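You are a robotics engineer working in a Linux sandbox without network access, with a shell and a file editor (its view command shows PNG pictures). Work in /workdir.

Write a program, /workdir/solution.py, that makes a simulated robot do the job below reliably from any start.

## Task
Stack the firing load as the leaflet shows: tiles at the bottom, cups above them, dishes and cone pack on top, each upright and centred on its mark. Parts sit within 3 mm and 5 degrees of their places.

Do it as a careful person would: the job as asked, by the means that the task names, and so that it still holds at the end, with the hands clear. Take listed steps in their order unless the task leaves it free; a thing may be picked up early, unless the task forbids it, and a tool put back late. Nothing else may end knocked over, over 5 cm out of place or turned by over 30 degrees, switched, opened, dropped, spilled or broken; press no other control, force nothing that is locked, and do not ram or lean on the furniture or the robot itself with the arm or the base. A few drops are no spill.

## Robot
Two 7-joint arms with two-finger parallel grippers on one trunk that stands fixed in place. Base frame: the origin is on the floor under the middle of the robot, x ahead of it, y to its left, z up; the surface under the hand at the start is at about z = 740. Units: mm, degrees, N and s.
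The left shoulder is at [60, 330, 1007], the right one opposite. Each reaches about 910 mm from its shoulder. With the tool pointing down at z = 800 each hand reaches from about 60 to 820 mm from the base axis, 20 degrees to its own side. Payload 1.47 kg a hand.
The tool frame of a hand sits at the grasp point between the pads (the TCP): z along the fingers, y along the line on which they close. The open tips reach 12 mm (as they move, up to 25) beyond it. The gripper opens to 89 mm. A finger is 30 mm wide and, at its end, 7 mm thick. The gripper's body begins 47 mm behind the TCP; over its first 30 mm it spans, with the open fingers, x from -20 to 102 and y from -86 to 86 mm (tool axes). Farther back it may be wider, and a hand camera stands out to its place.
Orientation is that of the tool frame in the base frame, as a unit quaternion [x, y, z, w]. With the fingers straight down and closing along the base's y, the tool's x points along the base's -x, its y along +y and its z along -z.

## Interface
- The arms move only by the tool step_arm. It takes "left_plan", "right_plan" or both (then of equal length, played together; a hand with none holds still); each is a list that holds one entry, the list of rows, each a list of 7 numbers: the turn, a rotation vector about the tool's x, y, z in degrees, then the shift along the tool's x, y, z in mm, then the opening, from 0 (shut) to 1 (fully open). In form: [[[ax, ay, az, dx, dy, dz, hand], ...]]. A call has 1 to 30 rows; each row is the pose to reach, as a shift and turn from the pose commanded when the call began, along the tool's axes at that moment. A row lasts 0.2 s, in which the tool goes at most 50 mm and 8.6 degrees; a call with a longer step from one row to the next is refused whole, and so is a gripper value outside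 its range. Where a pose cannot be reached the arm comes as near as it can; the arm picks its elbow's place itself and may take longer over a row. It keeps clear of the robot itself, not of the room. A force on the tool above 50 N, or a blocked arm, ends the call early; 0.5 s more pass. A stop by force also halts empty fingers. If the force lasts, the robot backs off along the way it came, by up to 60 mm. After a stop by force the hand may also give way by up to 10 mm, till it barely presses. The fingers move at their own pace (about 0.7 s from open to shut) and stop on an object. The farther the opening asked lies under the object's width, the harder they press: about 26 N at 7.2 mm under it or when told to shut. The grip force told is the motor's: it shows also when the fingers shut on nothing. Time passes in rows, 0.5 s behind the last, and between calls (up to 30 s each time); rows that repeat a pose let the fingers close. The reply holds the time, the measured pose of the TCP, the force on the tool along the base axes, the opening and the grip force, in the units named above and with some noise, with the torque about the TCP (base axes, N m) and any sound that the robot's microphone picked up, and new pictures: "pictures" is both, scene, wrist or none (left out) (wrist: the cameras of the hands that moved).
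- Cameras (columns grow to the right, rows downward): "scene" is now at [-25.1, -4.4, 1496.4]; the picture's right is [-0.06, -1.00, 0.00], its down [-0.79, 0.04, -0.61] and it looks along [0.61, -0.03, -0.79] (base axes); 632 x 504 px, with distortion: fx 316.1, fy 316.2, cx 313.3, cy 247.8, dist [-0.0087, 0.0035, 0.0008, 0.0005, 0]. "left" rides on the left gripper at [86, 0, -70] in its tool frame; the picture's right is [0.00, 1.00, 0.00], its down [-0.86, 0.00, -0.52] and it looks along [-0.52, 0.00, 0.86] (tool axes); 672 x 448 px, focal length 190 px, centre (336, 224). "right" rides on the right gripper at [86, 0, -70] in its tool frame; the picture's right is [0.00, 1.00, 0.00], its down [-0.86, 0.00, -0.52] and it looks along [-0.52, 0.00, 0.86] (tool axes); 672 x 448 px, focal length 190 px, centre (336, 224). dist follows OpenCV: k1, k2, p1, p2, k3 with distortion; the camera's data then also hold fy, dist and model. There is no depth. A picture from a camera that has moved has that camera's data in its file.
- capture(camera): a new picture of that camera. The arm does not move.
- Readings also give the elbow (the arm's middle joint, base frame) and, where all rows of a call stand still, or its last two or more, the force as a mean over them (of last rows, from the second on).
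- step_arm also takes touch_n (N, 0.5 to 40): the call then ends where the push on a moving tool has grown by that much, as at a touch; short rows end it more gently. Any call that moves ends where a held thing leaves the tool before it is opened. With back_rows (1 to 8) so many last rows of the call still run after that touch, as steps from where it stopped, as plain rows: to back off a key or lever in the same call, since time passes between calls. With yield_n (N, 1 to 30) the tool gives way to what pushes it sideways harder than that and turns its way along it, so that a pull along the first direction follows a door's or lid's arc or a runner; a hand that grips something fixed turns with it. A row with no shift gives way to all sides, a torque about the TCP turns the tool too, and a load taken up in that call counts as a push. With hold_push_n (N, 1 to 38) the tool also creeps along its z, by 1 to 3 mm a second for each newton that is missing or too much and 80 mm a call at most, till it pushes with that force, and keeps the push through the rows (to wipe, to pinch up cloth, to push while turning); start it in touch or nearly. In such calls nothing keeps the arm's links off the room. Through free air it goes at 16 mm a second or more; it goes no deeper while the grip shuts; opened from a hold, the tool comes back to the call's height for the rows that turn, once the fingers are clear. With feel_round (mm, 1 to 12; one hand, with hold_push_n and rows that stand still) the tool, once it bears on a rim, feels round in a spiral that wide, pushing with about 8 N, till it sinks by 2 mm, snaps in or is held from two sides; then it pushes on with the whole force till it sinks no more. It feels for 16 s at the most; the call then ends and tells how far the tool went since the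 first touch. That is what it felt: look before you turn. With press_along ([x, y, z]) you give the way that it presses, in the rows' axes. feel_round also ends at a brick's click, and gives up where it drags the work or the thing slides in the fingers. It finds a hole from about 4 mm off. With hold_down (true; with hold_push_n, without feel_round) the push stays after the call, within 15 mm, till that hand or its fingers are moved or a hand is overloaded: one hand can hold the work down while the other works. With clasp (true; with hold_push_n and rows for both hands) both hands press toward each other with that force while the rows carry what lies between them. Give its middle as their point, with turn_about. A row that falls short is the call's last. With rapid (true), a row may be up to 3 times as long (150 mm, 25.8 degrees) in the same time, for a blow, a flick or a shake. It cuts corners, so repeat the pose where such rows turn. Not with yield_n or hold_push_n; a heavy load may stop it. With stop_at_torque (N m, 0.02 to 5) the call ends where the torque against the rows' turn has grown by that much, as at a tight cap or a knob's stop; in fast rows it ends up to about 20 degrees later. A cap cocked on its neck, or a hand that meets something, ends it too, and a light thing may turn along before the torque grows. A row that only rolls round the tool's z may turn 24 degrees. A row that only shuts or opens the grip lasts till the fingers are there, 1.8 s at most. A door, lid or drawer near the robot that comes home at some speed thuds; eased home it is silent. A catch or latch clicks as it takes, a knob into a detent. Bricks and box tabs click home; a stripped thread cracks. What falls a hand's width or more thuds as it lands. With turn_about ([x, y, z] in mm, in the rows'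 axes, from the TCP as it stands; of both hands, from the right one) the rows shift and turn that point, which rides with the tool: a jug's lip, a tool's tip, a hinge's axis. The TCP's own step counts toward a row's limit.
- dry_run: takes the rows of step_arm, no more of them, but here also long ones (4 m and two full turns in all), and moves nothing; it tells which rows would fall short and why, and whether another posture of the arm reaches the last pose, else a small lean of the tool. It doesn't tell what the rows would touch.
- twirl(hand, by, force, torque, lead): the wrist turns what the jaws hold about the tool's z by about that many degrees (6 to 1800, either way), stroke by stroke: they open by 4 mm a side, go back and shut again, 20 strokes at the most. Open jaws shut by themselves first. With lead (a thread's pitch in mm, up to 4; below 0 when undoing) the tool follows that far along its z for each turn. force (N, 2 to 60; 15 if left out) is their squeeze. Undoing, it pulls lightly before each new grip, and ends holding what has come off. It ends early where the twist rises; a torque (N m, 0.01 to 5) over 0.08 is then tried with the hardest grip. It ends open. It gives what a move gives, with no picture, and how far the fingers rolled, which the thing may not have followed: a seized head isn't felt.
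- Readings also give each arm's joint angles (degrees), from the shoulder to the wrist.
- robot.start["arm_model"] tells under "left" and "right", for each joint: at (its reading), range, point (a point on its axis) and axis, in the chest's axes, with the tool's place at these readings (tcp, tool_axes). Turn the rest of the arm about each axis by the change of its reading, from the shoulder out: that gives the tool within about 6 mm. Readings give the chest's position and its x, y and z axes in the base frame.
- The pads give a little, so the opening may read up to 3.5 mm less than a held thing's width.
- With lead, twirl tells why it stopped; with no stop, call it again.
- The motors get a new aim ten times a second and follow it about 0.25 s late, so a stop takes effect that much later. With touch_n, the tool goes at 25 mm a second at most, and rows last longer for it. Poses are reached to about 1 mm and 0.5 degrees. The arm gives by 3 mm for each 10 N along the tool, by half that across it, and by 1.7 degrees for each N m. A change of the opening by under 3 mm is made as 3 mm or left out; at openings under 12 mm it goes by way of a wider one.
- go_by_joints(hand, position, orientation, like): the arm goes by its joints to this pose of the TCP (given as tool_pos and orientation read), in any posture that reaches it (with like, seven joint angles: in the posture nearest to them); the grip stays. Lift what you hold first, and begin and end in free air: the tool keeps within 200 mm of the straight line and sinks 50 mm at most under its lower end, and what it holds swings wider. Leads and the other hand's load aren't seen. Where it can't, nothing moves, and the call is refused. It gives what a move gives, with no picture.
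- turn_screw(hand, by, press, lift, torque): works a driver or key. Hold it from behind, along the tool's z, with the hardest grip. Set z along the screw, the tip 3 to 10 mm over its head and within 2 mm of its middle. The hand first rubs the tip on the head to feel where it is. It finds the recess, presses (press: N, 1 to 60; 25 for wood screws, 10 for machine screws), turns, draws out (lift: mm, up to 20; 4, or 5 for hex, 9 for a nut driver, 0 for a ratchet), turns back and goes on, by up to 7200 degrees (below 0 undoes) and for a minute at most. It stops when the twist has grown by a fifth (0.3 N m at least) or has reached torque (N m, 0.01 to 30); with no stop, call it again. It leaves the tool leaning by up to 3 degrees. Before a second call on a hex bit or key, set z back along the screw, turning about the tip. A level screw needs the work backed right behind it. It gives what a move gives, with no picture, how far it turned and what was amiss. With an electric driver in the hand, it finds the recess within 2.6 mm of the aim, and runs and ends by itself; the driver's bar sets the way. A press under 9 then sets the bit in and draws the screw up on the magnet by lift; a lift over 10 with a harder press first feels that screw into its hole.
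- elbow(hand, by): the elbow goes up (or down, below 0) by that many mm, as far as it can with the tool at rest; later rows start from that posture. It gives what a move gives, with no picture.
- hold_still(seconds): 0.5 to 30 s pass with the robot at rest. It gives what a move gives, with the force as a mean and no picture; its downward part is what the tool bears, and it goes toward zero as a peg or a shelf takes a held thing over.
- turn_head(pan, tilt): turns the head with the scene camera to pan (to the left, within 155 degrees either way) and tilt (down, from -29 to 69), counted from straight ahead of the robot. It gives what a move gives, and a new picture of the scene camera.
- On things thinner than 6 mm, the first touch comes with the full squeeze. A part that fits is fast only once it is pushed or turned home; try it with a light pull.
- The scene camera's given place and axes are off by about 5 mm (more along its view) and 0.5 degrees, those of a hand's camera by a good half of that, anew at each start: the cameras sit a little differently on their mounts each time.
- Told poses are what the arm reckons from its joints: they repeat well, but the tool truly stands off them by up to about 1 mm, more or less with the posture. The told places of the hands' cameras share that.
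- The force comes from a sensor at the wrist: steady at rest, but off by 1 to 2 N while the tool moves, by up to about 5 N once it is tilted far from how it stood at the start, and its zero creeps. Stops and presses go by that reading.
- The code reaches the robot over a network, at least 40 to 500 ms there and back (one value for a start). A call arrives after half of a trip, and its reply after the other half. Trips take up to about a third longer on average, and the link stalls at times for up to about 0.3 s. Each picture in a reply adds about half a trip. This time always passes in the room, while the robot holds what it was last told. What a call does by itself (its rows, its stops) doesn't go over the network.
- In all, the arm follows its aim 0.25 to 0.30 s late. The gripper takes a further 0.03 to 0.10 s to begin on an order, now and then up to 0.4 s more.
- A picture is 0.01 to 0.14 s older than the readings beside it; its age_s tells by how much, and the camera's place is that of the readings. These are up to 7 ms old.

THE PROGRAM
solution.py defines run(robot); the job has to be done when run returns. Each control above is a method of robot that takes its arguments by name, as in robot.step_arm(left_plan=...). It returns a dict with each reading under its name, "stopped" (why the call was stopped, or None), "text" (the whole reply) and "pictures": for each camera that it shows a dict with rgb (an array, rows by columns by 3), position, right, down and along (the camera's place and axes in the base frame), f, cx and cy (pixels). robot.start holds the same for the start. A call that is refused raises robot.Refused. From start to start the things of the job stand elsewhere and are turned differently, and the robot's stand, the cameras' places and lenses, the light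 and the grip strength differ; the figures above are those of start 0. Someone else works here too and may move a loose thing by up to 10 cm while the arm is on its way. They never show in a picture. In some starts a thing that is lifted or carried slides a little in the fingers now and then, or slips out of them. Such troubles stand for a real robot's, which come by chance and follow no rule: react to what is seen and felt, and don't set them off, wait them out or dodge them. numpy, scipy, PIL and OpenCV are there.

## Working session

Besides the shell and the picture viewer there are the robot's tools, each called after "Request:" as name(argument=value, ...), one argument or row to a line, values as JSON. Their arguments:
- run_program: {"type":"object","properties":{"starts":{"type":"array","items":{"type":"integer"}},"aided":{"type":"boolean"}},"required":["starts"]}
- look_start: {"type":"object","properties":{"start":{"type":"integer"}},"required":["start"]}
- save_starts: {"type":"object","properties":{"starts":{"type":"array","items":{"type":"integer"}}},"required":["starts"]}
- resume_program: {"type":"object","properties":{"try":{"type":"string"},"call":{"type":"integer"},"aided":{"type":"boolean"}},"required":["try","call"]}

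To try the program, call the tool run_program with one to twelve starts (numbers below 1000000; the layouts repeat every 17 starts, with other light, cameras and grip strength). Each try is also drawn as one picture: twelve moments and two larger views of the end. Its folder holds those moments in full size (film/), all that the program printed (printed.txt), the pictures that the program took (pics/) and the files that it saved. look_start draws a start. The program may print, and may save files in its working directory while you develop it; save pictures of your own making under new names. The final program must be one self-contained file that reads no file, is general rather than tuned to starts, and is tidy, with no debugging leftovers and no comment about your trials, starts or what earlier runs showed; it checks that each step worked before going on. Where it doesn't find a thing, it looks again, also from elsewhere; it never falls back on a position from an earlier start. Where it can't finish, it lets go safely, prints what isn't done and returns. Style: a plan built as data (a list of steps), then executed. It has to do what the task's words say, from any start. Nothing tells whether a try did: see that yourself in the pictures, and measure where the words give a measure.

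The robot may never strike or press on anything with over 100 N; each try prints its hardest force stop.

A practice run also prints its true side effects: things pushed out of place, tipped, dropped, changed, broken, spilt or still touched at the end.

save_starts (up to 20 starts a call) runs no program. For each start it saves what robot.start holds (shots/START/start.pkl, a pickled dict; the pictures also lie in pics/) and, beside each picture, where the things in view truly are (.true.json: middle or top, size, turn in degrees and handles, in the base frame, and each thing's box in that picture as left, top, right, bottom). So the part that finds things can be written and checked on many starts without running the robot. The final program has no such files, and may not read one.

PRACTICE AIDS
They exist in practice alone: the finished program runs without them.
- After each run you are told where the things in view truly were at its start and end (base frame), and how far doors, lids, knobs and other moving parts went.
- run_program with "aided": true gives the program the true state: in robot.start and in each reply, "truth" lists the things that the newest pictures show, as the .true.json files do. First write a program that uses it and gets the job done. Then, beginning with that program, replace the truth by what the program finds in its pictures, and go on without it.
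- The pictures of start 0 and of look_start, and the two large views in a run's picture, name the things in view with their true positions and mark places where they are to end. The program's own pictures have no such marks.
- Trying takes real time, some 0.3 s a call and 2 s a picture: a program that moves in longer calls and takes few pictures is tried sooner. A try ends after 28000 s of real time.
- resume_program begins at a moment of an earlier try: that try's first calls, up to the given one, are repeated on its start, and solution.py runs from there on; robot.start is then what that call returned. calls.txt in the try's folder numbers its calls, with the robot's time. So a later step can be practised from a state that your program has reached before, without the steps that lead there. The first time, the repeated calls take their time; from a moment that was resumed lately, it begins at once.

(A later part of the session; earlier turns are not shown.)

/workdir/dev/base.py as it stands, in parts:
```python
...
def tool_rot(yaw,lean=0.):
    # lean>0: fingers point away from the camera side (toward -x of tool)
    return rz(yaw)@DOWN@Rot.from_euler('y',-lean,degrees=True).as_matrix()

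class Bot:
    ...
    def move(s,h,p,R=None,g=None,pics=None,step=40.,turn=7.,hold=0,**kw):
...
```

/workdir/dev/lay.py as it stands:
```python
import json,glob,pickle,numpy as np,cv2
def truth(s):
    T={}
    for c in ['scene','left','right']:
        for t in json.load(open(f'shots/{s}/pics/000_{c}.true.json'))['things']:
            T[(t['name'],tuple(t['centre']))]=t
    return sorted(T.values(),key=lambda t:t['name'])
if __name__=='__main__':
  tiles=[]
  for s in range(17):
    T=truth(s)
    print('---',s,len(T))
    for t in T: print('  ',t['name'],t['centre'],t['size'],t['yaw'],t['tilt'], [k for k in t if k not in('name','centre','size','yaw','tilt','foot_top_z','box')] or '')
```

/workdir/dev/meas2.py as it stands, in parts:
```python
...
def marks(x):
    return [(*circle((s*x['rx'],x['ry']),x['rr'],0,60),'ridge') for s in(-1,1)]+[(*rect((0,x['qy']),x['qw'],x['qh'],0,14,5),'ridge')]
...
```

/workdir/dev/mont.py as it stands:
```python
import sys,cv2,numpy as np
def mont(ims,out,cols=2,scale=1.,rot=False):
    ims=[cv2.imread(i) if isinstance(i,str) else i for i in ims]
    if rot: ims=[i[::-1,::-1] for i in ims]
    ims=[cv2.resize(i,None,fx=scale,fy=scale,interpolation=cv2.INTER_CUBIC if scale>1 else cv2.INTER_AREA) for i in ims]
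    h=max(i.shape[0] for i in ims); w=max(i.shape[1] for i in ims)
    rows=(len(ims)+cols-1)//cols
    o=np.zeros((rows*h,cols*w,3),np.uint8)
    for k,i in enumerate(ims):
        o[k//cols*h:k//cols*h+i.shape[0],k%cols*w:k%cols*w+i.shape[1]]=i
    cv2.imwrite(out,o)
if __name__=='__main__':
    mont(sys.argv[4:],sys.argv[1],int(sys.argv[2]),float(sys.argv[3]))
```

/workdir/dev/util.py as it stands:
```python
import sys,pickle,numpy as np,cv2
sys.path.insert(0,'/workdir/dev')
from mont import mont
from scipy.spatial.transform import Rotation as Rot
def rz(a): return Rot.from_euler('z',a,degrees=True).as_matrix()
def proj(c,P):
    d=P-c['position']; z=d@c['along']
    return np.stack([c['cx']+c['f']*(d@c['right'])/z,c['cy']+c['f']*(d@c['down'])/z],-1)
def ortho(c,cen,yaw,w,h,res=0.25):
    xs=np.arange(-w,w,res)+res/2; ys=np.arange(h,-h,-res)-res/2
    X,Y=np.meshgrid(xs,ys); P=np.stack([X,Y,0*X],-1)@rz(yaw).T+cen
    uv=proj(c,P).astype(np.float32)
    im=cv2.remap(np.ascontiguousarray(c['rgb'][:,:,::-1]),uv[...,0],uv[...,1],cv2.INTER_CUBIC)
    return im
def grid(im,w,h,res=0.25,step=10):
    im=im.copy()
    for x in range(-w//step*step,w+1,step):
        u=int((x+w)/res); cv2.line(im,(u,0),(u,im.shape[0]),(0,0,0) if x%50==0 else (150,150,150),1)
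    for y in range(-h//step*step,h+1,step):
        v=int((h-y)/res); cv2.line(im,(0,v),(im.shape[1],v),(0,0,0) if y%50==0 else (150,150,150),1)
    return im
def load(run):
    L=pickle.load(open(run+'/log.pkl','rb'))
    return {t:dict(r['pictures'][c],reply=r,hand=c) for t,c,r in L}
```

```bash
cd /workdir; python3 - <<'E'
import sys; sys.path.insert(0,'dev')
from lay import truth
import pickle
for s in [0,17,1,18,2,19,14,31,1000,5,5003,3,90001]:
    T=truth(s); d=pickle.load(open(f'shots/{s}/start.pkl','rb'))
    print(s,s%17,[(t['centre'],t['yaw']) for t in T[:2]],d['left_tool_pos'],d['pictures']['scene']['position'],d['pictures']['scene']['f'])
E
mkdir -p src
cat > src/10_parts.py <<'E'
"""Stacks the kiln firing load as the leaflet shows it.

The parts are found with the cameras and measured by fitting their known outlines to the
pictures.  The job is a list of steps (see PLAN); each is carried out by looking, gripping,
carrying, setting down by touch and looking again.  Lengths are in mm, angles in degrees.
"""
from dataclasses import dataclass, field

import cv2
import numpy as np
from scipy.ndimage import gaussian_filter1d, maximum_filter1d
from scipy.spatial.transform import Rotation

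# ------------------------------------------------------------------------------------------
# Poses: 4 x 4 matrices
# ------------------------------------------------------------------------------------------

UP = np.array([0.0, 0.0, 1.0])


def pose(position=(0, 0, 0), rotation=None):
    matrix = np.eye(4)
    matrix[:3, 3] = position
    if rotation is not None:
        matrix[:3, :3] = rotation
    return matrix


def turn(vector):
    return Rotation.from_rotvec(vector, degrees=True).as_matrix()


def turn_between(start, end):
    """The turn from one pose to another, as a rotation vector in the axes of the first."""
    return Rotation.from_matrix(start[:3, :3].T @ end[:3, :3]).as_rotvec(degrees=True)


def upright(x, y, z, yaw=0.0):
    return pose((x, y, z), turn(yaw * UP))


def shifted(frame, by):
    return pose(by) @ frame


def nudged(frame, twist):
    """The pose after a shift and a turn about its own origin, both along the outer axes."""
    return pose(frame[:3, 3] + twist[:3], turn(twist[3:]) @ frame[:3, :3])


def apply(frame, points):
    return np.asarray(points, float) @ frame[:3, :3].T + frame[:3, 3]


def inverse(frame):
    return pose(-frame[:3, :3].T @ frame[:3, 3], frame[:3, :3].T)


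def yaw_of(frame):
    return float(np.degrees(np.arctan2(frame[1, 0] - frame[0, 1], frame[0, 0] + frame[1, 1])))


def tilt_of(frame):
    return float(np.degrees(np.arccos(np.clip(frame[2, 2], -1, 1))))


def wrap(angle, period=360.0):
    return (angle + period / 2) % period - period / 2


def unit(vectors):
    return vectors / np.maximum(np.linalg.norm(vectors, axis=-1, keepdims=True), 1e-9)


def gap(a, b):
    """The level distance between two poses."""
    return float(np.linalg.norm(a[:2, 3] - b[:2, 3]))


# ------------------------------------------------------------------------------------------
# The parts of the kit.  A part's origin is the middle of its underside.
# ------------------------------------------------------------------------------------------

RINGS = ((-59.0, 0.0), (59.0, 0.0))
RECTANGLE = (0.0, 53.0)
PEGS = ((-78.0, 54.0), (78.0, 54.0), (0.0, -54.0))
PEG_HEIGHT = 5.0
PEG_RADIUS = 4.7

# Mixes of red, green and blue in which an edge stands out.
CHANNELS = {
    "light": (0.3, 0.5, 0.2),
    "green": (0.0, 0.6, 0.4),
    "warm": (1.5, 0.0, -1.5),
    "teal": (-1.0, 0.5, 0.5),
    "yellow": (0.5, 0.5, -1.0),
    "red": (1.2, -1.2, 0.0),
    "pink": (0.9, -1.5, 0.6),
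}


@dataclass(frozen=True)
class Solid:
    """An upright cylinder (half_y is None) or box in a part's axes."""
    half_x: float
    half_y: float
    low: float
    high: float

    def corners(self, grow=0.0):
        if self.half_y is None:
            ring = (self.half_x + grow) * spokes(20)[:, :2]
        else:
            ring = np.array([(1, 1), (-1, 1), (-1, -1), (1, -1)]) * (self.half_x + grow, self.half_y + grow)
        levels = (self.low, self.high + grow)
        return np.vstack([np.column_stack([ring, np.full(len(ring), z)]) for z in levels])

    def distance(self, points):
        """How far points are from the solid; below zero inside it."""
        if self.half_y is None:
            side = np.hypot(points[..., 0], points[..., 1]) - self.half_x
        else:
            out_x, out_y = np.abs(points[..., 0]) - self.half_x, np.abs(points[..., 1]) - self.half_y
            side = np.hypot(np.maximum(out_x, 0), np.maximum(out_y, 0)) + np.minimum(np.maximum(out_x, out_y), 0)
        end = np.maximum(points[..., 2] - self.high, self.low - points[..., 2])
        return np.hypot(np.maximum(side, 0), np.maximum(end, 0)) + np.minimum(np.maximum(side, end), 0)

    def hides(self, points, eye, grow=0.0):
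        """Which of the points the solid hides from the eye."""
        ray = eye - points
        ray = np.where(np.abs(ray) < 1e-6, 1e-6, ray)
        slabs = [(2, self.low - grow, self.high + grow)]
        enter, leave = np.zeros(len(points)), np.ones(len(points))
        if self.half_y is None:
            a = (ray[:, :2] ** 2).sum(1)
            b = (ray[:, :2] * points[:, :2]).sum(1)
            c = (points[:, :2] ** 2).sum(1) - (self.half_x + grow) ** 2
            root = np.sqrt(np.maximum(b * b - a * c, 0))
            enter, leave = np.maximum(enter, (-b - root) / a), np.minimum(leave, (-b + root) / a)
        else:
            slabs += [(0, -self.half_x - grow, self.half_x + grow), (1, -self.half_y - grow, self.half_y + grow)]
        for axis, low, high in slabs:
            one, two = (low - points[:, axis]) / ray[:, axis], (high - points[:, axis]) / ray[:, axis]
            enter, leave = np.maximum(enter, np.minimum(one, two)), np.minimum(leave, np.maximum(one, two))
        return enter < leave


@dataclass
class Edge:
    """Points on an outline, with the way along it and the way across it to its outer side.

    The style tells how the channel changes: 'falls' or 'rises' going outward, 'line' for a
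    thin dark stroke, 'any' where the background decides.
    """
    points: np.ndarray
    along: np.ndarray
    outward: np.ndarray
    channel: str
    style: str

    def only(self, keep):
        return Edge(self.points[keep], self.along[keep], self.outward[keep], self.channel, self.style)


def spokes(count):
    angles = (np.arange(count) + 0.5) * 2 * np.pi / count
    return np.column_stack([np.cos(angles), np.sin(angles), np.zeros(count)])


def circle(centre, radius, count, channel, style):
    outward = spokes(count)
    return Edge(np.asarray(centre, float) + radius * outward, np.cross(UP, outward), outward, channel, style)


def polygon(corners, z, spacing, channel, style, trim=3.0):
    """The sides of a level polygon whose corners are given anticlockwise."""
    points, along = [], []
    corners = np.column_stack([corners, np.full(len(corners), z)])
    for start, end in zip(corners, np.roll(corners, -1, axis=0)):
        length = np.linalg.norm(end - start)
        for step in np.linspace(trim, length - trim, max(2, int(length / spacing))):
            along.append((end - start) / length)
            points.append(start + step * along[-1])
    return Edge(np.array(points), np.array(along), np.cross(along, UP), channel, style)


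def rectangle(centre, half_x, half_y, z, spacing, channel, style, trim=3.0):
    corners = np.array([(1, 1), (-1, 1), (-1, -1), (1, -1)]) * (half_x, half_y) + centre
    return polygon(corners, z, spacing, channel, style, trim)


def facing(edge, eye):
    return ((eye - edge.points) * edge.outward).sum(1) > 0


def flanks(radius, low, high, eye, count, channel, style):
    """The two lines along which the side of a cylinder turns out of sight."""
    distance = np.hypot(eye[0], eye[1])
    angles = np.arctan2(eye[1], eye[0]) + np.array([-1, 1]) * np.arccos(min(radius / max(distance, 1e-6), 1))
    outward = np.repeat(np.column_stack([np.cos(angles), np.sin(angles), (0, 0)]), count, axis=0)
    points = radius * outward + np.outer(np.tile(np.linspace(low, high, count), 2), UP)
    edge = Edge(points, np.tile(UP, (2 * count, 1)), outward, channel, style)
    return edge.only(np.full(2 * count, distance > 1.3 * radius))


class Kind:
    """A sort of part: its solids, its outlines as seen from a point, and how it is gripped."""
    name = ""
    solids = ()
    symmetry = 360.0      # the turn after which it looks the same; 0 for a round part
    grip_width = 0.0
    grip_turns = ()       # yaws of the hand against the part's; any for a round part
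    tip_height = 2.0      # of the fingertips over its underside when gripped
    room = 9.0            # between each open finger and the part
    max_lean = 30.0

    @property
    def height(self):
        return self.solids[-1].high

    @property
    def reach(self):
        return float(np.hypot(self.solids[0].half_x, self.solids[0].half_y or 0.0))

    def edges(self, eye):
        raise NotImplementedError


class Shelf(Kind):
    grip_width, grip_turns, tip_height, room, max_lean = 24.0, (0.0, 180.0), 1.5, 7.0, 20.0

    def __init__(self, name, half_x, half_y, thickness, slotted):
        self.name, self.slotted = name, slotted
        self.solids = (Solid(half_x, half_y, 0.0, thickness),)
        self.marks = [circle((*ring, thickness), 27.3, 48, "green", "line") for ring in RINGS]
        self.marks.append(rectangle(RECTANGLE, 27.9, 11.4, thickness, 4.0, "green", "line"))
        self.marks.append(rectangle((0, 0), half_x - 0.3, half_y - 0.3, thickness, 8.0, "light", "falls"))
        if slotted:
            self.marks += [rectangle((0, y), 23.0, 12.4, thickness, 5.0, "light", "rises") for y in (-24.5, 24.5)]

    def edges(self, eye):
        return self.marks


class Prop(Kind):
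    symmetry, grip_width = 0.0, 24.0

    def __init__(self, name, shoulder):
        self.name, self.shoulder = name, shoulder
        self.solids = (Solid(12.0, None, 0.0, shoulder), Solid(PEG_RADIUS, None, shoulder, shoulder + 15.0))
        self.tip_height = max(4.0, shoulder - 36.0)

    def edges(self, eye):
        body, spigot = self.solids
        foot = circle((0, 0, 0.5), body.half_x, 28, "warm", "falls")
        rim = circle((0, 0, body.high), body.half_x, 28, "warm", "falls")
        shoulder = circle((0, 0, body.high), body.half_x - 0.3, 28, "light", "any")
        tip = circle((0, 0, spigot.high - 0.8), spigot.half_x - 0.5, 14, "light", "any")
        return [foot.only(facing(foot, eye)), rim.only(~facing(rim, eye)), shoulder, tip.only(~facing(tip, eye)),
                flanks(body.half_x, 2.0, body.high - 1.5, eye, int(body.high / 3), "warm", "falls"),
                flanks(spigot.half_x, spigot.low + 2.0, spigot.high - 2.5, eye, 5, "light", "any")]


class Pot(Kind):
    symmetry = 0.0

    def __init__(self, name, radius, height, channel, tip_height):
        self.name, self.channel, self.tip_height = name, channel, tip_height
        self.solids = (Solid(radius, None, 0.0, height),)
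        self.grip_width = 2 * radius

    def edges(self, eye):
        radius, height = self.solids[0].half_x, self.height
        foot = circle((0, 0, 1.0), radius - 0.3, 40, self.channel, "falls")
        rim = circle((0, 0, height - 0.3), radius, 40, self.channel, "falls")
        return [foot.only(facing(foot, eye)), rim.only(~facing(rim, eye)),
                circle((0, 0, height - 0.3), radius - 3.0, 40, self.channel, "rises"),
                flanks(radius, 3.0, height - 2.0, eye, int(height / 4), self.channel, "falls")]


class Tile(Kind):
    name, symmetry, grip_width, grip_turns, tip_height = "tile", 90.0, 46.0, (0.0, 90.0, 180.0, 270.0), 1.5
    solids = (Solid(23.0, 23.0, 0.0, 9.0),)
    max_lean = 25.0

    def __init__(self):
        angles = np.arange(16) * np.pi / 8
        radii = np.tile((FLOWER[0], FLOWER[1]), 8)
        star = np.column_stack([radii * np.cos(angles), radii * np.sin(angles)])
        self.marks = [rectangle((0, 0), 23.0, 23.0, self.height, 3.5, "light", "falls"),
                      polygon(star, self.height, 2.5, "pink", "falls", trim=2.0),
                      circle((0, 0, self.height), 4.6, 12, "yellow", "falls")]

    def edges(self, eye):
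        return self.marks


class ConePack(Kind):
    name, grip_width, grip_turns, tip_height = "cone pack", 18.0, (0.0, 180.0), 1.5
    solids = (Solid(24.0, 9.0, 0.0, 10.0), Solid(18.0, 3.0, 10.0, 36.0))
    max_lean = 25.0

    def edges(self, eye):
        bar = self.solids[0]
        foot = rectangle((0, 0), bar.half_x - 0.3, bar.half_y - 0.3, 0.5, 2.2, "red", "falls", trim=2.5)
        top = rectangle((0, 0), bar.half_x - 0.3, bar.half_y - 0.3, bar.high - 0.5, 2.2, "red", "falls", trim=2.5)
        return [foot.only(facing(foot, eye)), top.only(~facing(top, eye))]


FLOWER = (20.5, 12.5)
BASE = Shelf("bottom shelf", 100.0, 75.0, 15.0, slotted=False)
SHELF = Shelf("slotted shelf", 95.0, 70.0, 10.0, slotted=True)
SHORT_PROP = Prop("short prop", 27.0)
TALL_PROP = Prop("tall prop", 57.0)
CUP = Pot("cup", 23.0, 44.0, "teal", 18.0)
DISH = Pot("dish", 27.0, 20.0, "yellow", 3.0)
TILE = Tile()
CONES = ConePack()
KIT = {BASE: 1, SHELF: 2, SHORT_PROP: 3, TALL_PROP: 3, TILE: 2, CUP: 2, DISH: 2, CONES: 1}


@dataclass(eq=False)
class Thing:
    """A part and where it is believed to be."""
    kind: Kind
    pose: np.ndarray
    stacked: bool = False


E
cat > src/20_fit.py <<'E'
# ------------------------------------------------------------------------------------------
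# Pictures, and fitting a part's outlines to them
# ------------------------------------------------------------------------------------------

SLIDE = np.eye(6)[[0, 1]]
SLIDE_AND_TURN = np.eye(6)[[0, 1, 5]]
LEVEL = np.eye(6)[[0, 1, 2, 5]]
FREE = np.eye(6)
PROFILE_STEP = 0.5


class Picture:
    """A picture with its camera.  `mount` is shared by all pictures of one camera: the shift
    and turn, in the camera's axes, by which it truly stands off its told pose."""

    def __init__(self, data, mount, hand=None, blockers=()):
        self.rgb = np.asarray(data["rgb"], np.uint8)[..., :3]
        self.focal = np.array([data["f"], data.get("fy", data["f"])], float)
        self.centre = np.array([data["cx"], data["cy"]], float)
        if data.get("dist") is not None:
            lens = np.array([[self.focal[0], 0, self.centre[0]], [0, self.focal[1], self.centre[1]], [0, 0, 1]])
            self.rgb = cv2.undistort(self.rgb, lens, np.asarray(data["dist"], float))
        left, _, right = np.linalg.svd(np.column_stack([data["right"], data["down"], data["along"]]))
        self.told = pose(data["position"], left @ right)
        self.mount, self.hand, self.blockers = mount, hand, blockers
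        self.height, self.width = self.rgb.shape[:2]
        self.cache = {}

    @property
    def camera(self):
        return self.told @ pose(self.mount[:3], turn(self.mount[3:]))

    @property
    def eye(self):
        return self.camera[:3, 3]

    def project(self, points):
        local = apply(inverse(self.camera), points)
        return local[..., :2] / np.maximum(local[..., 2:], 1e-3) * self.focal + self.centre

    def ground(self, pixels, z):
        """Where the rays through the pixels meet a level plane."""
        flat = (np.asarray(pixels, float) - self.centre) / self.focal
        rays = np.concatenate([flat, np.ones(flat.shape[:-1] + (1,))], -1) @ self.camera[:3, :3].T
        return self.eye + rays * (z - self.eye[2]) / np.minimum(rays[..., 2:], -1e-3)

    def channel(self, name):
        if name not in self.cache:
            self.cache[name] = self.rgb.astype(np.float32) @ np.array(CHANNELS[name], np.float32)
        return self.cache[name]

    def sees(self, points, others=(), margin=3.0):
        """Which points are in the picture and hidden neither by the hand nor by other things."""
        pixels = self.project(points)
        seen = (pixels > margin).all(1) & (pixels < (self.width - margin, self.height - margin)).all(1)
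        screens = list(self.blockers) + [(t.pose, solid) for t in others for solid in t.kind.solids]
        eye = self.eye
        for frame, solid in screens:
            back = inverse(frame)
            seen &= ~solid.hides(apply(back, points), apply(back, eye), -0.3)
        return seen


def sample(image, pixels):
    pixels = np.asarray(pixels, np.float32)
    return cv2.remap(image, pixels[..., 0], pixels[..., 1], cv2.INTER_LINEAR, borderMode=cv2.BORDER_REPLICATE)


class Trace:
    """The visible outline points of a part in one picture, and how much the picture looks like
    the edge in question at each offset across the outline."""

    def __init__(self, picture, kind, frame, others, span):
        self.picture = picture
        eye = apply(inverse(frame), picture.eye)
        edges = [e for e in kind.edges(eye) if len(e.points)]
        local = np.vstack([e.points for e in edges])
        group = np.concatenate([np.full(len(e.points), i) for i, e in enumerate(edges)])
        points = apply(frame, local)
        along = np.vstack([e.along for e in edges]) @ frame[:3, :3].T
        outward = np.vstack([e.outward for e in edges]) @ frame[:3, :3].T
        seen = picture.sees(points + 0.8 * outward, others)
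        for solid in kind.solids:
            seen &= ~solid.hides(local, eye, -1.0)
        self.total = len(local)
        self.local, points, group = local[seen], points[seen], group[seen]
        self.pixels = picture.project(points)
        tangent = unit(picture.project(points + 0.1 * along[seen]) - self.pixels)
        self.normal = tangent[:, ::-1] * (1, -1)
        away = ((picture.project(points + 0.1 * outward[seen]) - self.pixels) * self.normal).sum(1)
        self.normal *= np.where(away < 0, -1.0, 1.0)[:, None]
        half = int(np.ceil(span / PROFILE_STEP)) + 6
        offsets = np.arange(-half, half + 1) * PROFILE_STEP
        response = np.zeros((len(points), len(offsets)))
        for index, edge in enumerate(edges):
            rows = group == index
            if rows.any():
                line = self.pixels[rows, None] + offsets[:, None] * self.normal[rows, None]
                image = picture.channel(edge.channel)
                profile = sum(sample(image, line + side * tangent[rows, None]) for side in (-1, 0, 1)) / 3
                response[rows] = self.respond(profile, edge.style)
        self.offsets, self.response = offsets[5:-5], response[:, 5:-5]

    @staticmethod
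    def respond(profile, style):
        if style == "line":
            return 6.0 * gaussian_filter1d(profile, 2.0, order=2)
        slope = 2.0 * gaussian_filter1d(profile, 1.6, order=1)
        return {"rises": slope, "falls": -slope, "any": np.abs(slope)}[style]

    def across(self, frame):
        """How far the outline points lie across the traced outline when the part has that pose."""
        return ((self.picture.project(apply(frame, self.local)) - self.pixels) * self.normal).sum(1)

    def slopes(self, frame, twists):
        return np.column_stack([(self.across(nudged(frame, 0.01 * t)) - self.across(frame)) / 0.01 for t in twists])

    def peaks(self, within):
        """Offset and weight of the best edge near each point."""
        response = self.response
        summit = np.zeros_like(response, bool)
        summit[:, 1:-1] = (response[:, 1:-1] >= response[:, :-2]) & (response[:, 1:-1] > response[:, 2:])
        merit = np.where(summit, np.sqrt(np.maximum(response, 0)), 0) * np.exp(-0.5 * (self.offsets / within) ** 2)
        best = np.clip(merit.argmax(1), 1, len(self.offsets) - 2)
        rows = np.arange(len(best))
        before, top, after = (response[rows, best + i] for i in (-1, 0, 1))
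        fine = np.clip(0.5 * (before - after) / np.minimum(before - 2 * top + after, -1e-6), -1, 1)
        return self.offsets[best] + PROFILE_STEP * fine, np.where(summit[rows, best], edge_weight(top), 0.0)


def edge_weight(response):
    strength = np.maximum(response, 0) ** 2
    return strength / (strength + 3.0 ** 2)


@dataclass
class Fit:
    pose: np.ndarray
    match: float      # the share of the visible outline that lies on an edge in the pictures
    seen: float       # how many whole outlines' worth was visible

    def good(self, match=0.5, seen=0.3):
        return self.match >= match and self.seen >= seen


def search(kind, frame, pictures, twists, spans, others=()):
    """The pose, on a grid along the twists, at which the outlines meet the most edges."""
    axes = [np.linspace(-span, span, 2 * min(int(np.ceil(span / 0.7)), 14 if len(spans) < 3 else 9) + 1)
            for span in spans]
    grid = np.stack(np.meshgrid(*axes, indexing="ij"), -1).reshape(-1, len(axes))
    score = -0.5 * ((grid / spans) ** 2).sum(1)
    for picture in pictures:
        scale = picture.focal[0] / np.linalg.norm(picture.eye - frame[:3, 3])
        trace = Trace(picture, kind, frame, others, 2.5 * scale * max(spans) + 2)
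        if len(trace.local):
            merit = maximum_filter1d(np.log1p(np.maximum(trace.response, 0) ** 2 / 9.0), 2, axis=1)
            moves = (trace.slopes(frame, twists) @ grid.T - trace.offsets[0]) / PROFILE_STEP
            columns = np.clip(np.ceil(moves), 0, len(trace.offsets) - 1).astype(int)
            score += np.take_along_axis(merit, columns, 1).sum(0)
    return nudged(frame, grid[score.argmax()] @ twists)


def fit(kind, frame, pictures, twists=None, spans=None, others=(), stiffness=0.02):
    """Moves a part along the given twists till its outlines lie on the pictures' edges.
    With spans, it first searches that far along each of the leading twists."""
    if twists is None:
        twists = SLIDE_AND_TURN if kind.symmetry else SLIDE
    if spans is not None:
        spans = np.array(spans[:len(twists)], float)
        frame = search(kind, frame, pictures, twists[:len(spans)], spans, others)
    moved = np.zeros(len(twists))
    for within in (2.0, 1.5, 1.0, 1.0):
        traces = [Trace(picture, kind, frame, others, 3.0) for picture in pictures]
        seen = sum(len(t.local) / t.total for t in traces)
        traces = [t for t in traces if len(t.local)]
        if not traces:
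            return Fit(frame, 0.0, 0.0)
        offsets, weights = (np.concatenate(part) for part in zip(*(t.peaks(within) for t in traces)))
        slopes = np.vstack([t.slopes(frame, twists) for t in traces])
        step = robust_step(slopes, offsets, weights, within / 2, np.full(len(twists), stiffness), moved)
        frame, moved = nudged(frame, step @ twists), moved + step
    match = np.mean((np.abs(offsets - slopes @ step) < 0.9) * np.minimum(2 * weights, 1))
    return Fit(frame, float(match), seen)


def robust_step(slopes, offsets, weights, scale, stiffness, moved):
    """Least squares that discounts outliers, with a spring on each unknown."""
    step = np.zeros(slopes.shape[1])
    for _ in range(5):
        trust = weights / (1 + ((offsets - slopes @ step) / scale) ** 2)
        step = np.linalg.solve(slopes.T @ (trust[:, None] * slopes) + np.diag(stiffness),
                               slopes.T @ (trust * offsets) - stiffness * moved)
    return step


E
cat > dev/core.py <<'E'
import glob,sys,os
_ns=globals()
for _f in sorted(glob.glob('/workdir/src/*.py')):
    exec(compile(open(_f).read(),_f,'exec'),_ns)
import pickle
sys.path.insert(0,'/workdir/dev')
from mont import mont
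def overlay(pic,kind,frame,others=(),half=None,size=396,flip=True):
    u,v=pic.project(apply(frame,[0,0,kind.height/2]))
    if half is None: half=int(max(20,1.25*np.abs(pic.project(apply(frame,np.vstack([s.corners() for s in kind.solids])))-(u,v)).max()))
    half=min(half,300)
    s=size/(2*half); u0,v0=u-half,v-half
    M=np.array([[s,0,-u0*s],[0,s,-v0*s]])
    im=cv2.warpAffine(np.ascontiguousarray(pic.rgb[:,:,::-1]),M,(size,size),flags=cv2.INTER_CUBIC)
    t=Trace(pic,kind,frame,others,3.)
    if len(t.local):
        off,w=t.peaks(1.)
        for p,o,ww in zip(t.pixels,off,w):
            q=(p-(u0,v0))*s
            cv2.circle(im,(int(q[0]*16),int(q[1]*16)),20,(0,255,0) if abs(o)<.9 and ww>.4 else (0,0,255),-1,cv2.LINE_AA,4)
    return np.ascontiguousarray(im[::-1,::-1]) if flip else im
E
cat > dev/meas3.py <<'E'
from core import *
import util
D=util.load('runs/004_start0');E=util.load('runs/003_start0')
kl,kr=pickle.load(open('dev/k0.pkl','rb'))
M={'left':kl[:6],'right':kr[:6]}
P={k:Picture(c,M[c['hand']]) for k,c in {**D,**E}.items()}
ims=[]
for kind,p,names in [(SHORT_PROP,(421,86,740,0),['p_above','p_around','prop']),(TALL_PROP,(568,134,740,0),['slot','cone','bottom']),(CUP,(566,-257,740,0),['cups','tile','b-180']),(DISH,(557,-341,740,0),['cups','b0']),(TILE,(497,-259,740,92),['tile','cups']),(CONES,(516,17,740,1),['cone','bottom','prop'])]:
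    f=fit(kind,upright(*p),[P[n] for n in names],spans=(5,5,4))
    print(kind.name,f.pose[:3,3].round(2),round(yaw_of(f.pose),1),round(f.match,2),round(f.seen,2))
    for n in names:
        g=fit(kind,upright(*p),[P[n]],spans=(8,8,6)); print('   ',n,g.pose[:3,3].round(2),round(yaw_of(g.pose),1),round(g.match,2))
    ims+=[overlay(P[n],kind,f.pose) for n in names[:2]]
mont(ims,'dev/a.png',4,1)
E
time python3 dev/meas3.py
```

```text
0 0 [([638.0, -74.0, 750.0], 88.0), ([516.0, 17.0, 758.0], 1.0)] [445.2, 230.4, 1069.9] [ -25.1   -4.4 1496.4] 316.1
17 0 [([638.0, -74.0, 750.0], 88.0), ([516.0, 18.0, 758.0], 1.0)] [432.7, 238.5, 997.5] [ -23.    -6.4 1497.9] 315.1
1 1 [([588.0, -4.0, 750.0], 165.0), ([358.0, -69.0, 758.0], 78.0)] [421.0, 191.9, 1007.3] [ -28.5   -5.2 1492.1] 279.1
18 1 [([588.0, -4.0, 750.0], 165.0), ([358.0, -69.0, 758.0], 78.0)] [425.9, 180.9, 1038.3] [ -28.    -5.6 1492.9] 264.6
2 2 [([655.0, 102.0, 750.0], 80.0), ([457.0, 17.0, 758.0], -63.0)] [407.5, 345.6, 1033.7] [ -26.3    2.9 1494.7] 281.2
19 2 [([655.0, 102.0, 750.0], 80.0), ([457.0, 17.0, 758.0], -63.0)] [372.0, 275.5, 1084.2] [-2.6500e+01 -1.4000e+00  1.4944e+03] 314.8
14 14 [([655.0, 23.0, 750.0], 86.0), ([522.0, -3.0, 758.0], 30.0)] [405.5, 223.0, 1053.4] [ -23.4    5.1 1498.7] 283.4
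31 14 [([655.0, 23.0, 750.0], 86.0), ([522.0, -3.0, 758.0], 30.0)] [396.7, 238.9, 1045.4] [ -23.2    3.1 1496.5] 332.3
1000 14 [([655.0, 23.0, 750.0], 86.0), ([522.0, -3.0, 758.0], 30.0)] [560.3, 343.3, 1031.2] [-2.5200e+01 -1.4000e+00  1.4959e+03] 315.4
5 5 [([511.0, -67.0, 750.0], -167.0), ([325.0, -141.0, 758.0], 177.0)] [513.1, 215.6, 979.6] [ -27.   -18.4 1496.6] 278.4
5003 5 [([511.0, -67.0, 750.0], -167.0), ([325.0, -141.0, 758.0], 177.0)] [447.4, 118.7, 982.4] [ -28.6  -12.6 1493.1] 291.5
3 3 [([640.0, -93.0, 750.0], -91.0), ([527.0, 77.0, 758.0], 8.0)] [424.2, 185.0, 1030.2] [ -24.4   -6.2 1497.4] 271.4
90001 3 [([640.0, -93.0, 750.0], -91.0), ([527.0, 77.0, 758.0], 8.0)] [428.8, 174.4, 1078.5] [-2.460e+01 -1.100e+00  1.497e+03] 252.2Traceback (most recent call last):
  File "/workdir/dev/meas3.py", line 6, in <module>
    P={k:Picture(c,M[c['hand']]) for k,c in {**D,**E}.items()}
                   ~^^^^^^^^^^^
KeyError: 'scene'

real	0m0.679s
user	0m0.644s
sys	0m0.125s
```

View /workdir/dev/a.png

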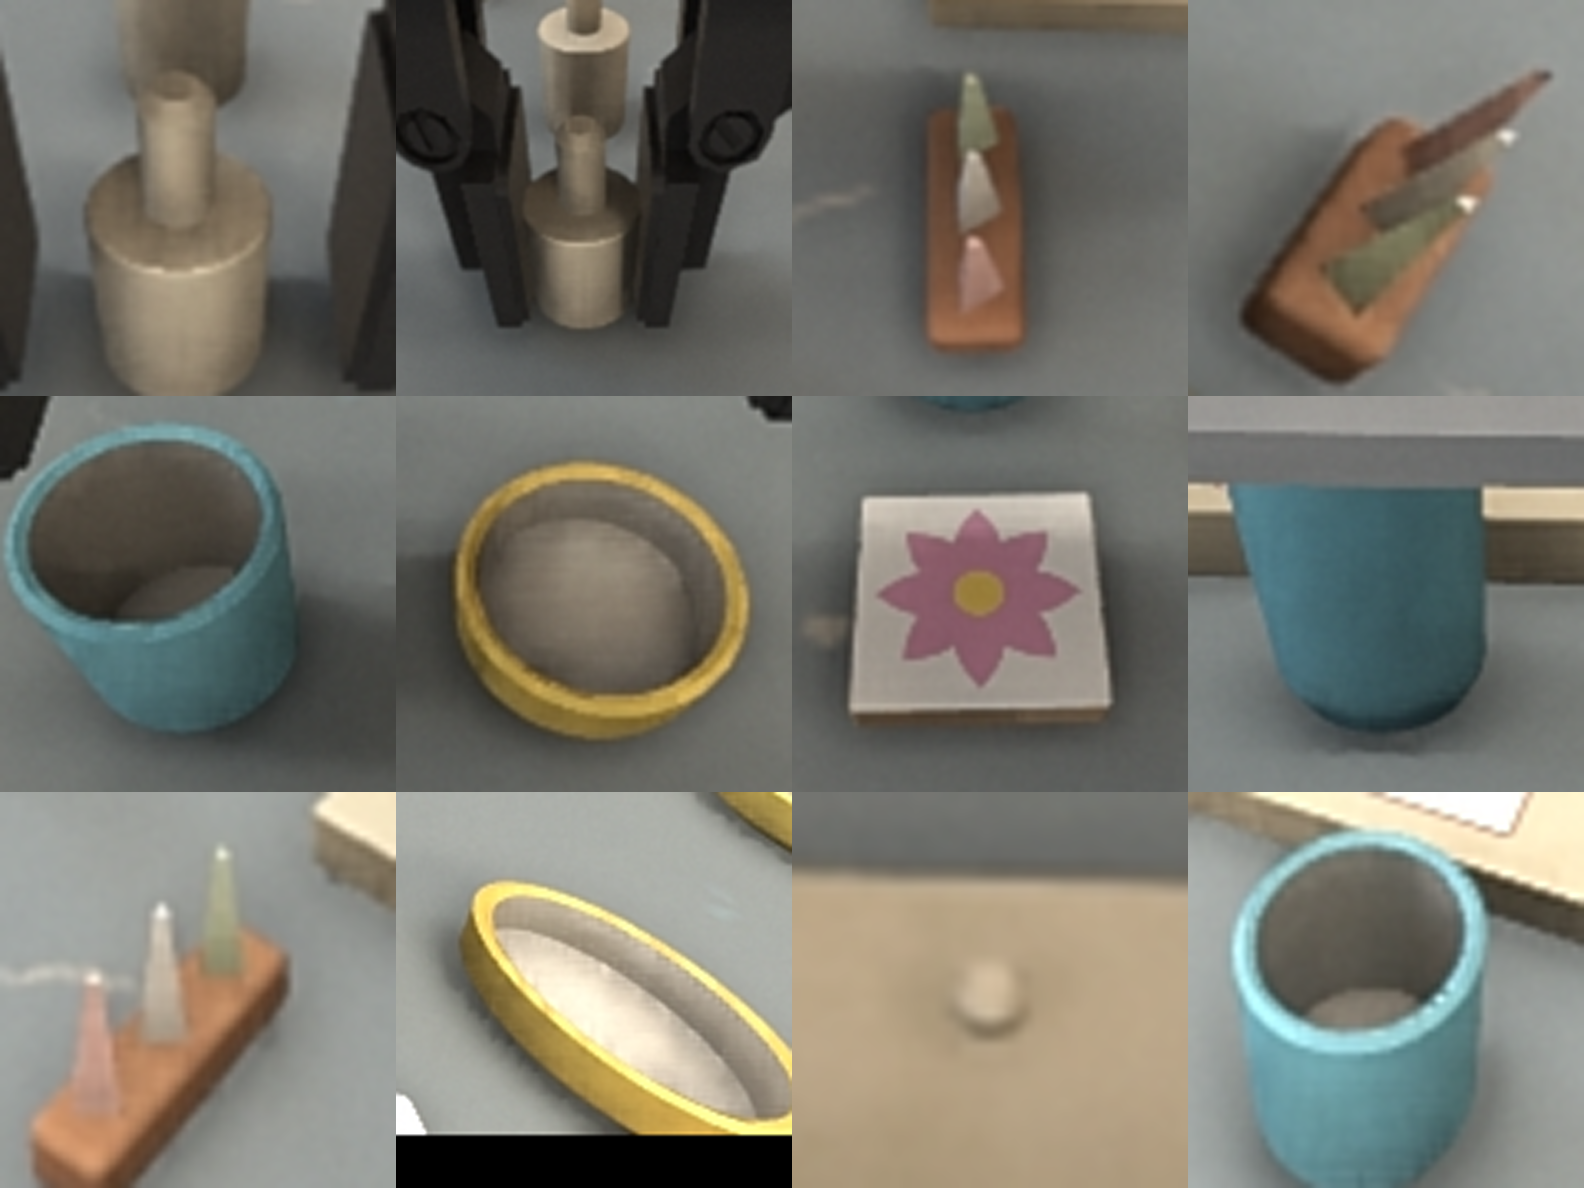

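```bash
cd /workdir; sed -i "s/^M={'left'/M={'scene':np.zeros(6),'left'/; s#dev/a.png',4,1#dev/a.png',4,0.8#" dev/meas3.py; time python3 dev/meas3.py
```

```text
short prop [420.29  86.57 740.  ] 0.0 0.82 2.84
    p_above [420.63  86.52 740.  ] 0.0 0.74
    p_around [420.73  86.64 740.  ] 0.0 0.73
    prop [420.17  86.54 740.  ] 0.0 0.98
tall prop [567.56 134.47 740.  ] 0.0 0.86 2.84
    slot [567.45 135.1  740.  ] 0.0 0.85
    cone [567.13 134.06 740.  ] 0.0 0.96
    bottom [567.67 133.9  740.  ] 0.0 0.92
cup [ 567.85 -257.03  740.  ] 0.0 0.46 3.0
    cups [ 567.88 -256.8   740.  ] 0.0 0.61
    tile [ 569.3 -257.5  740. ] 0.0 0.58
    b-180 [ 564.25 -259.99  740.  ] 0.0 0.52
dish [ 558.4  -341.64  740.  ] 0.0 0.55 1.7
    cups [ 558.55 -341.46  740.  ] 0.0 0.68
    b0 [ 557.78 -342.35  740.  ] 0.0 0.49
tile [ 497.06 -259.68  740.  ] 91.6 1.0 2.0
    tile [ 497.11 -259.74  740.  ] 91.6 1.0
    cups [ 497.04 -259.63  740.  ] 91.6 1.0
cone pack [516.53  18.07 740.  ] 2.0 0.52 2.3
    cone [516.78  17.98 740.  ] 1.4 1.0
    bottom [515.75  19.31 740.  ] 0.8 1.0
    prop [516.88  16.46 740.  ] 1.1 0.99
real	0m1.332s
user	0m1.639s
sys	0m0.260s
```

```bash
cd /workdir; cat > dev/meas4.py <<'E'
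from core import *
import util
from scipy.optimize import minimize
D=util.load('runs/004_start0');E=util.load('runs/003_start0')
kl,kr=pickle.load(open('dev/k0.pkl','rb'))
M={'scene':np.zeros(6),'left':kl[:6],'right':kr[:6]}
P={k:Picture(c,M[c['hand']]) for k,c in {**D,**E}.items()}
class G(Kind):
    def __init__(s,f): s.edges=f; s.solids=()
def opt(name,make,x0,views,p0):
    keys=list(x0)
    def cost(v,sm):
        x=dict(zip(keys,v[3:])); fr=upright(v[0],v[1],740,v[2]); k=G(lambda eye:make(x,eye)); tot=0
        for n in views:
            t=Trace(P[n],k,fr,(),2.)
            w=np.exp(-.5*(t.offsets/sm)**2); w/=w.sum()
            tot+=np.sqrt(np.maximum(t.response,0)@w+.5).sum()/t.total
        return -tot
    v=np.array(list(p0)+[x0[k] for k in keys],float)
    for sm in(1.,.3):
        v=minimize(cost,v,args=(sm,),method='Powell',options=dict(xtol=.02,ftol=1e-4,direc=np.eye(len(v))*.3),bounds=[(a-3.5,a+3.5) for a in v]).x
    print(name,v[:3].round(2),{k:round(a,2) for k,a in zip(keys,v[3:].tolist())})
def pot(ch):
    def make(x,eye):
        foot=circle((0,0,x['zf']),x['rf'],40,ch,'falls');rim=circle((0,0,x['h']),x['r'],40,ch,'falls')
        return [foot.only(facing(foot,eye)),rim.only(~facing(rim,eye)),circle((0,0,x['hi']),x['ri'],40,ch,'rises'),flanks(x['rs'],6,x['h']-3,eye,8,ch,'falls')]
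    return make
opt('cup',pot('teal'),dict(zf=1,rf=22,h=43,r=23,hi=43,ri=20,rs=23),['bottom','bottom2','cone','prop','p_lift'],(516,-89,0))
opt('cup',pot('teal'),dict(zf=1,rf=22,h=43,r=23,hi=43,ri=20,rs=23),['cups','tile','b0','b-180','b-90','b-135','under1'],(567,-257,0))
opt('dish',pot('yellow'),dict(zf=1,rf=26,h=19,r=27,hi=19,ri=24,rs=27),['cups','b-45','b-90','b-135','under2'],(558,-341,0))
def prop(x,eye):
    foot=circle((0,0,x['zf']),x['r'],28,'warm','falls');rim=circle((0,0,x['h']),x['r'],28,'light','any')
    tip=circle((0,0,x['ht']),x['rt'],14,'warm','falls')
    return [foot.only(facing(foot,eye)),rim,tip.only(~facing(tip,eye)),flanks(x['rs'],3,x['h']-2,eye,8,'warm','falls'),flanks(x['rp'],x['h']+4,x['ht']-3,eye,5,'light','any')]
opt('short',prop,dict(zf=.5,r=12,h=27,ht=41,rt=4,rs=12,rp=4.7),['p_above','p_around','prop','cone'],(420.5,86.5,0))
opt('short',prop,dict(zf=.5,r=12,h=27,ht=41,rt=4,rs=12,rp=4.7),['slot','slot2','slot3','s0','s180','s240','bottom2'],(639,164,0))
opt('tall',prop,dict(zf=.5,r=12,h=57,ht=71,rt=4,rs=12,rp=4.7),['slot','cone','bottom','slot3','s180','s240'],(567.5,134.5,0))
def cone(x,eye):
    foot=rectangle((0,0),x['fx'],x['fy'],.5,2.2,'red','falls',trim=2.5);top=rectangle((0,0),x['fx'],x['fy'],x['h'],2.2,'red','falls',trim=2.5)
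    return [foot.only(facing(foot,eye)),top.only(~facing(top,eye))]
opt('cone',cone,dict(fx=23.7,fy=8.7,h=11),['cone','bottom','bottom2','prop','p_lift'],(516.5,17.5,1))
def tile(x,eye):
    a=np.arange(16)*np.pi/8;r=np.tile((x['ro'],x['ri']),8)
    return [rectangle((0,0),x['w'],x['w'],x['h'],3.5,'light','falls'),polygon(np.c_[r*np.cos(a),r*np.sin(a)],x['h'],2.5,'pink','falls',trim=2.),circle((0,0,x['h']),x['rc'],12,'yellow','falls')]
opt('tile',tile,dict(w=23,h=9,ro=20.5,ri=12.5,rc=4.6),['tile','cups','b0','b-90','b-135'],(497,-259.6,91.6))
E
time python3 dev/meas4.py
```

```text
cup [515.44 -88.21  -0.66] {'zf': 6.96, 'rf': 21.16, 'h': 45.67, 'r': 22.81, 'hi': 45.0, 'ri': 19.1, 'rs': 22.54}
cup [ 566.72 -257.29   -1.42] {'zf': 6.1, 'rf': 20.86, 'h': 45.79, 'r': 22.46, 'hi': 44.71, 'ri': 18.98, 'rs': 22.16}
dish [ 557.24 -340.86   -2.71] {'zf': 5.9, 'rf': 25.46, 'h': 22.62, 'r': 26.32, 'hi': 20.63, 'ri': 22.62, 'rs': 26.5}
short [420.32  86.64  -2.3 ] {'zf': 0.82, 'r': 11.87, 'h': 27.32, 'ht': 43.02, 'rt': 2.93, 'rs': 11.89, 'rp': 4.59}
short [638.46 163.64   4.75] {'zf': 1.1, 'r': 12.01, 'h': 26.05, 'ht': 42.74, 'rt': 2.87, 'rs': 11.99, 'rp': 4.4}
tall [ 5.6749e+02  1.3432e+02 -5.0000e-02] {'zf': 1.3, 'r': 11.96, 'h': 56.41, 'ht': 72.16, 'rt': 3.64, 'rs': 12.03, 'rp': 4.45}
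cone [515.94  17.73   1.22] {'fx': 22.9, 'fy': 8.22, 'h': 13.1}
tile [ 496.94 -259.68   91.67] {'w': 22.91, 'h': 9.17, 'ro': 18.05, 'ri': 13.79, 'rc': 4.61}
real	0m46.052s
user	0m46.009s
sys	0m0.208s
```

```bash
cd /workdir; cat > dev/ex3.py <<'E'
def run(robot):
    b=Bot(robot); h='left'
    def st(tag):
        r=b.last
        print(tag,r['time'],r[h+'_tool_pos'],r[h+'_orientation'],'F',r[h+'_wrist_force'],'w',r[h+'_gripper_width'],r['stopped'])
    def rel(rows,tag,**kw):
        b.last=robot.step_arm(left_plan=[[list(map(float,r))+[b.grip[h]] for r in rows]],**kw); st(tag)
    b.move(h,[500,200,900],tool_rot(60)); st('go')
    b.move(h,[500,200,900],tool_rot(0)); st('go')
    for i in range(3): rel([[0]*6],'zero')
    for i in range(4): rel([[0,0,0,.3,0,0]],'x.3')
    for i in range(4): rel([[0,0,0,0,1,0]],'y1')
    for i in range(4): rel([[0,0,0,0,0,3]],'z3')
    for i in range(3): rel([[0,0,0,0,0,10]],'z10')
    for i in range(3): rel([[0,0,0,0,0,-2*k] for k in range(1,6)],'z-10 slow')
    for i in range(3): rel([[0,0,0,0,0,2*k] for k in range(1,6)],'z10 touch',touch_n=3)
    for i in range(4): rel([[0,0,0,0,0,(-40 if i%2==0 else 40)]],'z40')
    for i in range(4): rel([[0,0,0,0,0,(-40 if i%2==0 else 40)]]*3,'z40 hold')
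    for i in range(4): rel([[0,0,0,0,0,(-1 if i%2==0 else 1)*k] for k in (20,35,39,40)],'z40 ease')
    for i in range(3): rel([[0,0,-.3,0,0,0]],'rz.3')
    for i in range(2): rel([[0,.3,0,0,0,0]],'ry.3')
    for i in range(3):
        b.move(h,[550,100,880],tool_rot(90)); st('loop')
    b.move(h,[600,100,880],tool_rot(90),g=.5); st('g')
    print(b.last['text'])
E
cat dev/base.py dev/ex3.py > solution.py
```

```text
(no output)
```

Request:
run_program(
  starts=[0],
)

```text
start 0: the program ran to its end; ended at 59 s after 47 calls; force stops 0; side effects: none; picture: runs/006_start0/film.png
truly, at the start (base frame, mm): bottom kiln shelf middle [638.0, -74.0, 750.0], turned 88.0 degrees; unfired pink tile middle [497.0, -259.0, 744.0], turned 92.0 degrees; unfired pink tile middle [548.0, -435.0, 744.0], turned -68.0 degrees; short kiln prop middle [639.0, 164.0, 761.0], turned 167.0 degrees; short kiln prop middle [487.0, 87.0, 761.0], turned -170.0 degrees; short kiln prop middle [421.0, 86.0, 761.0], turned -56.0 degrees; slotted kiln shelf middle [631.0, 293.0, 745.0], turned -11.0 degrees; unfired teal cup middle [516.0, -89.0, 762.0], turned -83.0 degrees; unfired teal cup middle [566.0, -257.0, 762.0], turned 107.0 degrees; tall kiln prop middle [386.0, 172.0, 776.0], turned -58.0 degrees; tall kiln prop middle [452.0, 358.0, 776.0], turned 141.0 degrees; tall kiln prop middle [568.0, 134.0, 776.0], turned -58.0 degrees; slotted kiln shelf middle [778.0, -327.0, 745.0], turned -5.0 degrees; unfired yellow dish middle [557.0, -341.0, 750.0], turned -26.0 degrees; unfired yellow dish middle [660.0, -467.0, 750.0], turned -46.0 degrees; cone pack middle [516.0, 17.0, 758.0], turned 1.0 degrees
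truly, at the end (base frame, mm): bottom kiln shelf middle [638.0, -74.0, 750.0], turned 88.0 degrees; unfired pink tile middle [497.0, -259.0, 744.0], turned 92.0 degrees; unfired pink tile middle [548.0, -435.0, 744.0], turned -68.0 degrees; short kiln prop middle [639.0, 164.0, 761.0], turned 167.0 degrees; short kiln prop middle [487.0, 87.0, 761.0], turned -170.0 degrees; short kiln prop middle [421.0, 86.0, 761.0], turned -56.0 degrees; slotted kiln shelf middle [631.0, 293.0, 745.0], turned -11.0 degrees; unfired teal cup middle [516.0, -89.0, 762.0], turned -83.0 degrees; unfired teal cup middle [566.0, -257.0, 762.0], turned 107.0 degrees; tall kiln prop middle [386.0, 172.0, 776.0], turned -58.0 degrees; tall kiln prop middle [452.0, 358.0, 776.0], turned 141.0 degrees; tall kiln prop middle [568.0, 134.0, 776.0], turned -58.0 degrees; slotted kiln shelf middle [778.0, -327.0, 745.0], turned -5.0 degrees; unfired yellow dish middle [557.0, -341.0, 750.0], turned -26.0 degrees; unfired yellow dish middle [660.0, -467.0, 750.0], turned -46.0 degrees; cone pack middle [516.0, 17.0, 758.0], turned 1.0 degrees
02, 0.0] F [-0.2, 0.1, 0.3] w 88.7 None
z40 36.2 [498.9, 204.3, 858.8] [-0.001, 1.0, -0.001, -0.002] F [0.4, 0.2, 0.2] w 88.7 None
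z40 hold 37.5 [498.9, 204.0, 898.0] [0.0, 1.0, -0.001, -0.001] F [0.1, -0.3, -0.1] w 88.7 None
z40 hold 38.9 [498.8, 204.0, 858.4] [0.0, 1.0, -0.001, -0.001] F [0.4, 0.0, 0.3] w 88.7 None
z40 hold 40.2 [498.3, 204.3, 897.9] [0.0, 1.0, -0.002, 0.0] F [0.2, 0.0, 0.0] w 88.7 None
z40 hold 41.5 [498.8, 204.1, 858.3] [0.0, 1.0, -0.002, 0.0] F [0.0, -0.1, 0.1] w 88.7 None
z40 ease 43.0 [499.0, 203.6, 898.3] [0.0, 1.0, -0.002, 0.0] F [0.3, 0.0, 0.1] w 88.7 None
z40 ease 44.5 [498.9, 203.5, 858.2] [0.0, 1.0, -0.002, 0.0] F [0.1, 0.1, 0.1] w 88.7 None
z40 ease 46.1 [498.7, 203.5, 898.3] [0.0, 1.0, -0.002, 0.0] F [0.3, 0.0, -0.1] w 88.7 None
z40 ease 47.6 [498.3, 203.3, 858.7] [0.0, 1.0, -0.002, 0.0] F [0.5, 0.0, 0.3] w 88.7 None
rz.3 48.5 [498.6, 203.6, 858.8] [0.0, 1.0, -0.002, 0.0] F [0.1, 0.2, 0.3] w 88.7 None
rz.3 49.5 [498.6, 203.5, 858.9] [-0.004, 1.0, -0.002, 0.0] F [0.3, 0.2, 0.1] w 88.7 None
rz.3 50.4 [498.6, 203.6, 858.8] [-0.004, 1.0, -0.002, 0.0] F [0.3, 0.1, 0.1] w 88.7 None
ry.3 51.4 [498.7, 203.6, 858.9] [-0.009, 1.0, -0.001, -0.004] F [0.2, -0.1, 0.1] w 88.7 None
ry.3 52.3 [498.6, 203.5, 858.8] [-0.009, 1.0, -0.002, -0.004] F [0.1, -0.1, 0.2] w 88.7 None
loop 55.7 [549.7, 100.2, 879.3] [-0.706, 0.708, 0.001, -0.002] F [0.2, 0.2, 0.1] w 88.7 None
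loop 56.6 [549.7, 100.2, 880.4] [-0.705, 0.709, -0.003, 0.0] F [0.3, 0.0, -0.2] w 88.7 None
loop 57.5 [550.3, 99.4, 879.4] [0.708, -0.706, -0.004, -0.001] F [0.3, -0.1, 0.1] w 88.7 None
g 58.7 [600.8, 100.7, 880.4] [0.708, -0.706, -0.002, 0.002] F [0.0, 0.1, 0.0] w 44.8 None
time: 58.7
left_tool_pos: [600.8, 100.7, 880.4]
left_orientation: [0.708, -0.706, -0.002, 0.002]
left_wrist_force: [0.0, 0.1, 0.0]
left_wrist_torque: [-0.03, -0.01, 0.01]
left_gripper_width: 44.8
left_grasp_force: 0.1
left_joint angles: [59.1, 35.8, -45.8, 93.6, 28.2, 63.1, -84.3]
left_elbow: [195.0, 177.1, 1223.0]
right_tool_pos: [427.6, -177.3, 1033.2]
right_orientation: [0.0, 1.0, 0.0, 0.0]
right_wrist_force: [0.1, -0.2, -0.3]
right_wrist_torque: [0.03, 0.0, -0.01]
right_gripper_width: 88.7
right_grasp_force: 0.1
right_joint angles: [81.9, -26.2, -49.3, 121.4, -20.0, 77.1, -139.6]
right_elbow: [86.2, -432.9, 1285.0]
left joints allow a turn about the tool's z of: [100.0, -280.0]
chest position: [-0.2, 0.0, 1007.0]
chest axes: [[1.0, 0.0, 0.0], [0.0, 1.0, 0.0], [0.0, 0.0, 1.0]]
head pan, tilt: [-3.2, 52.2]
```

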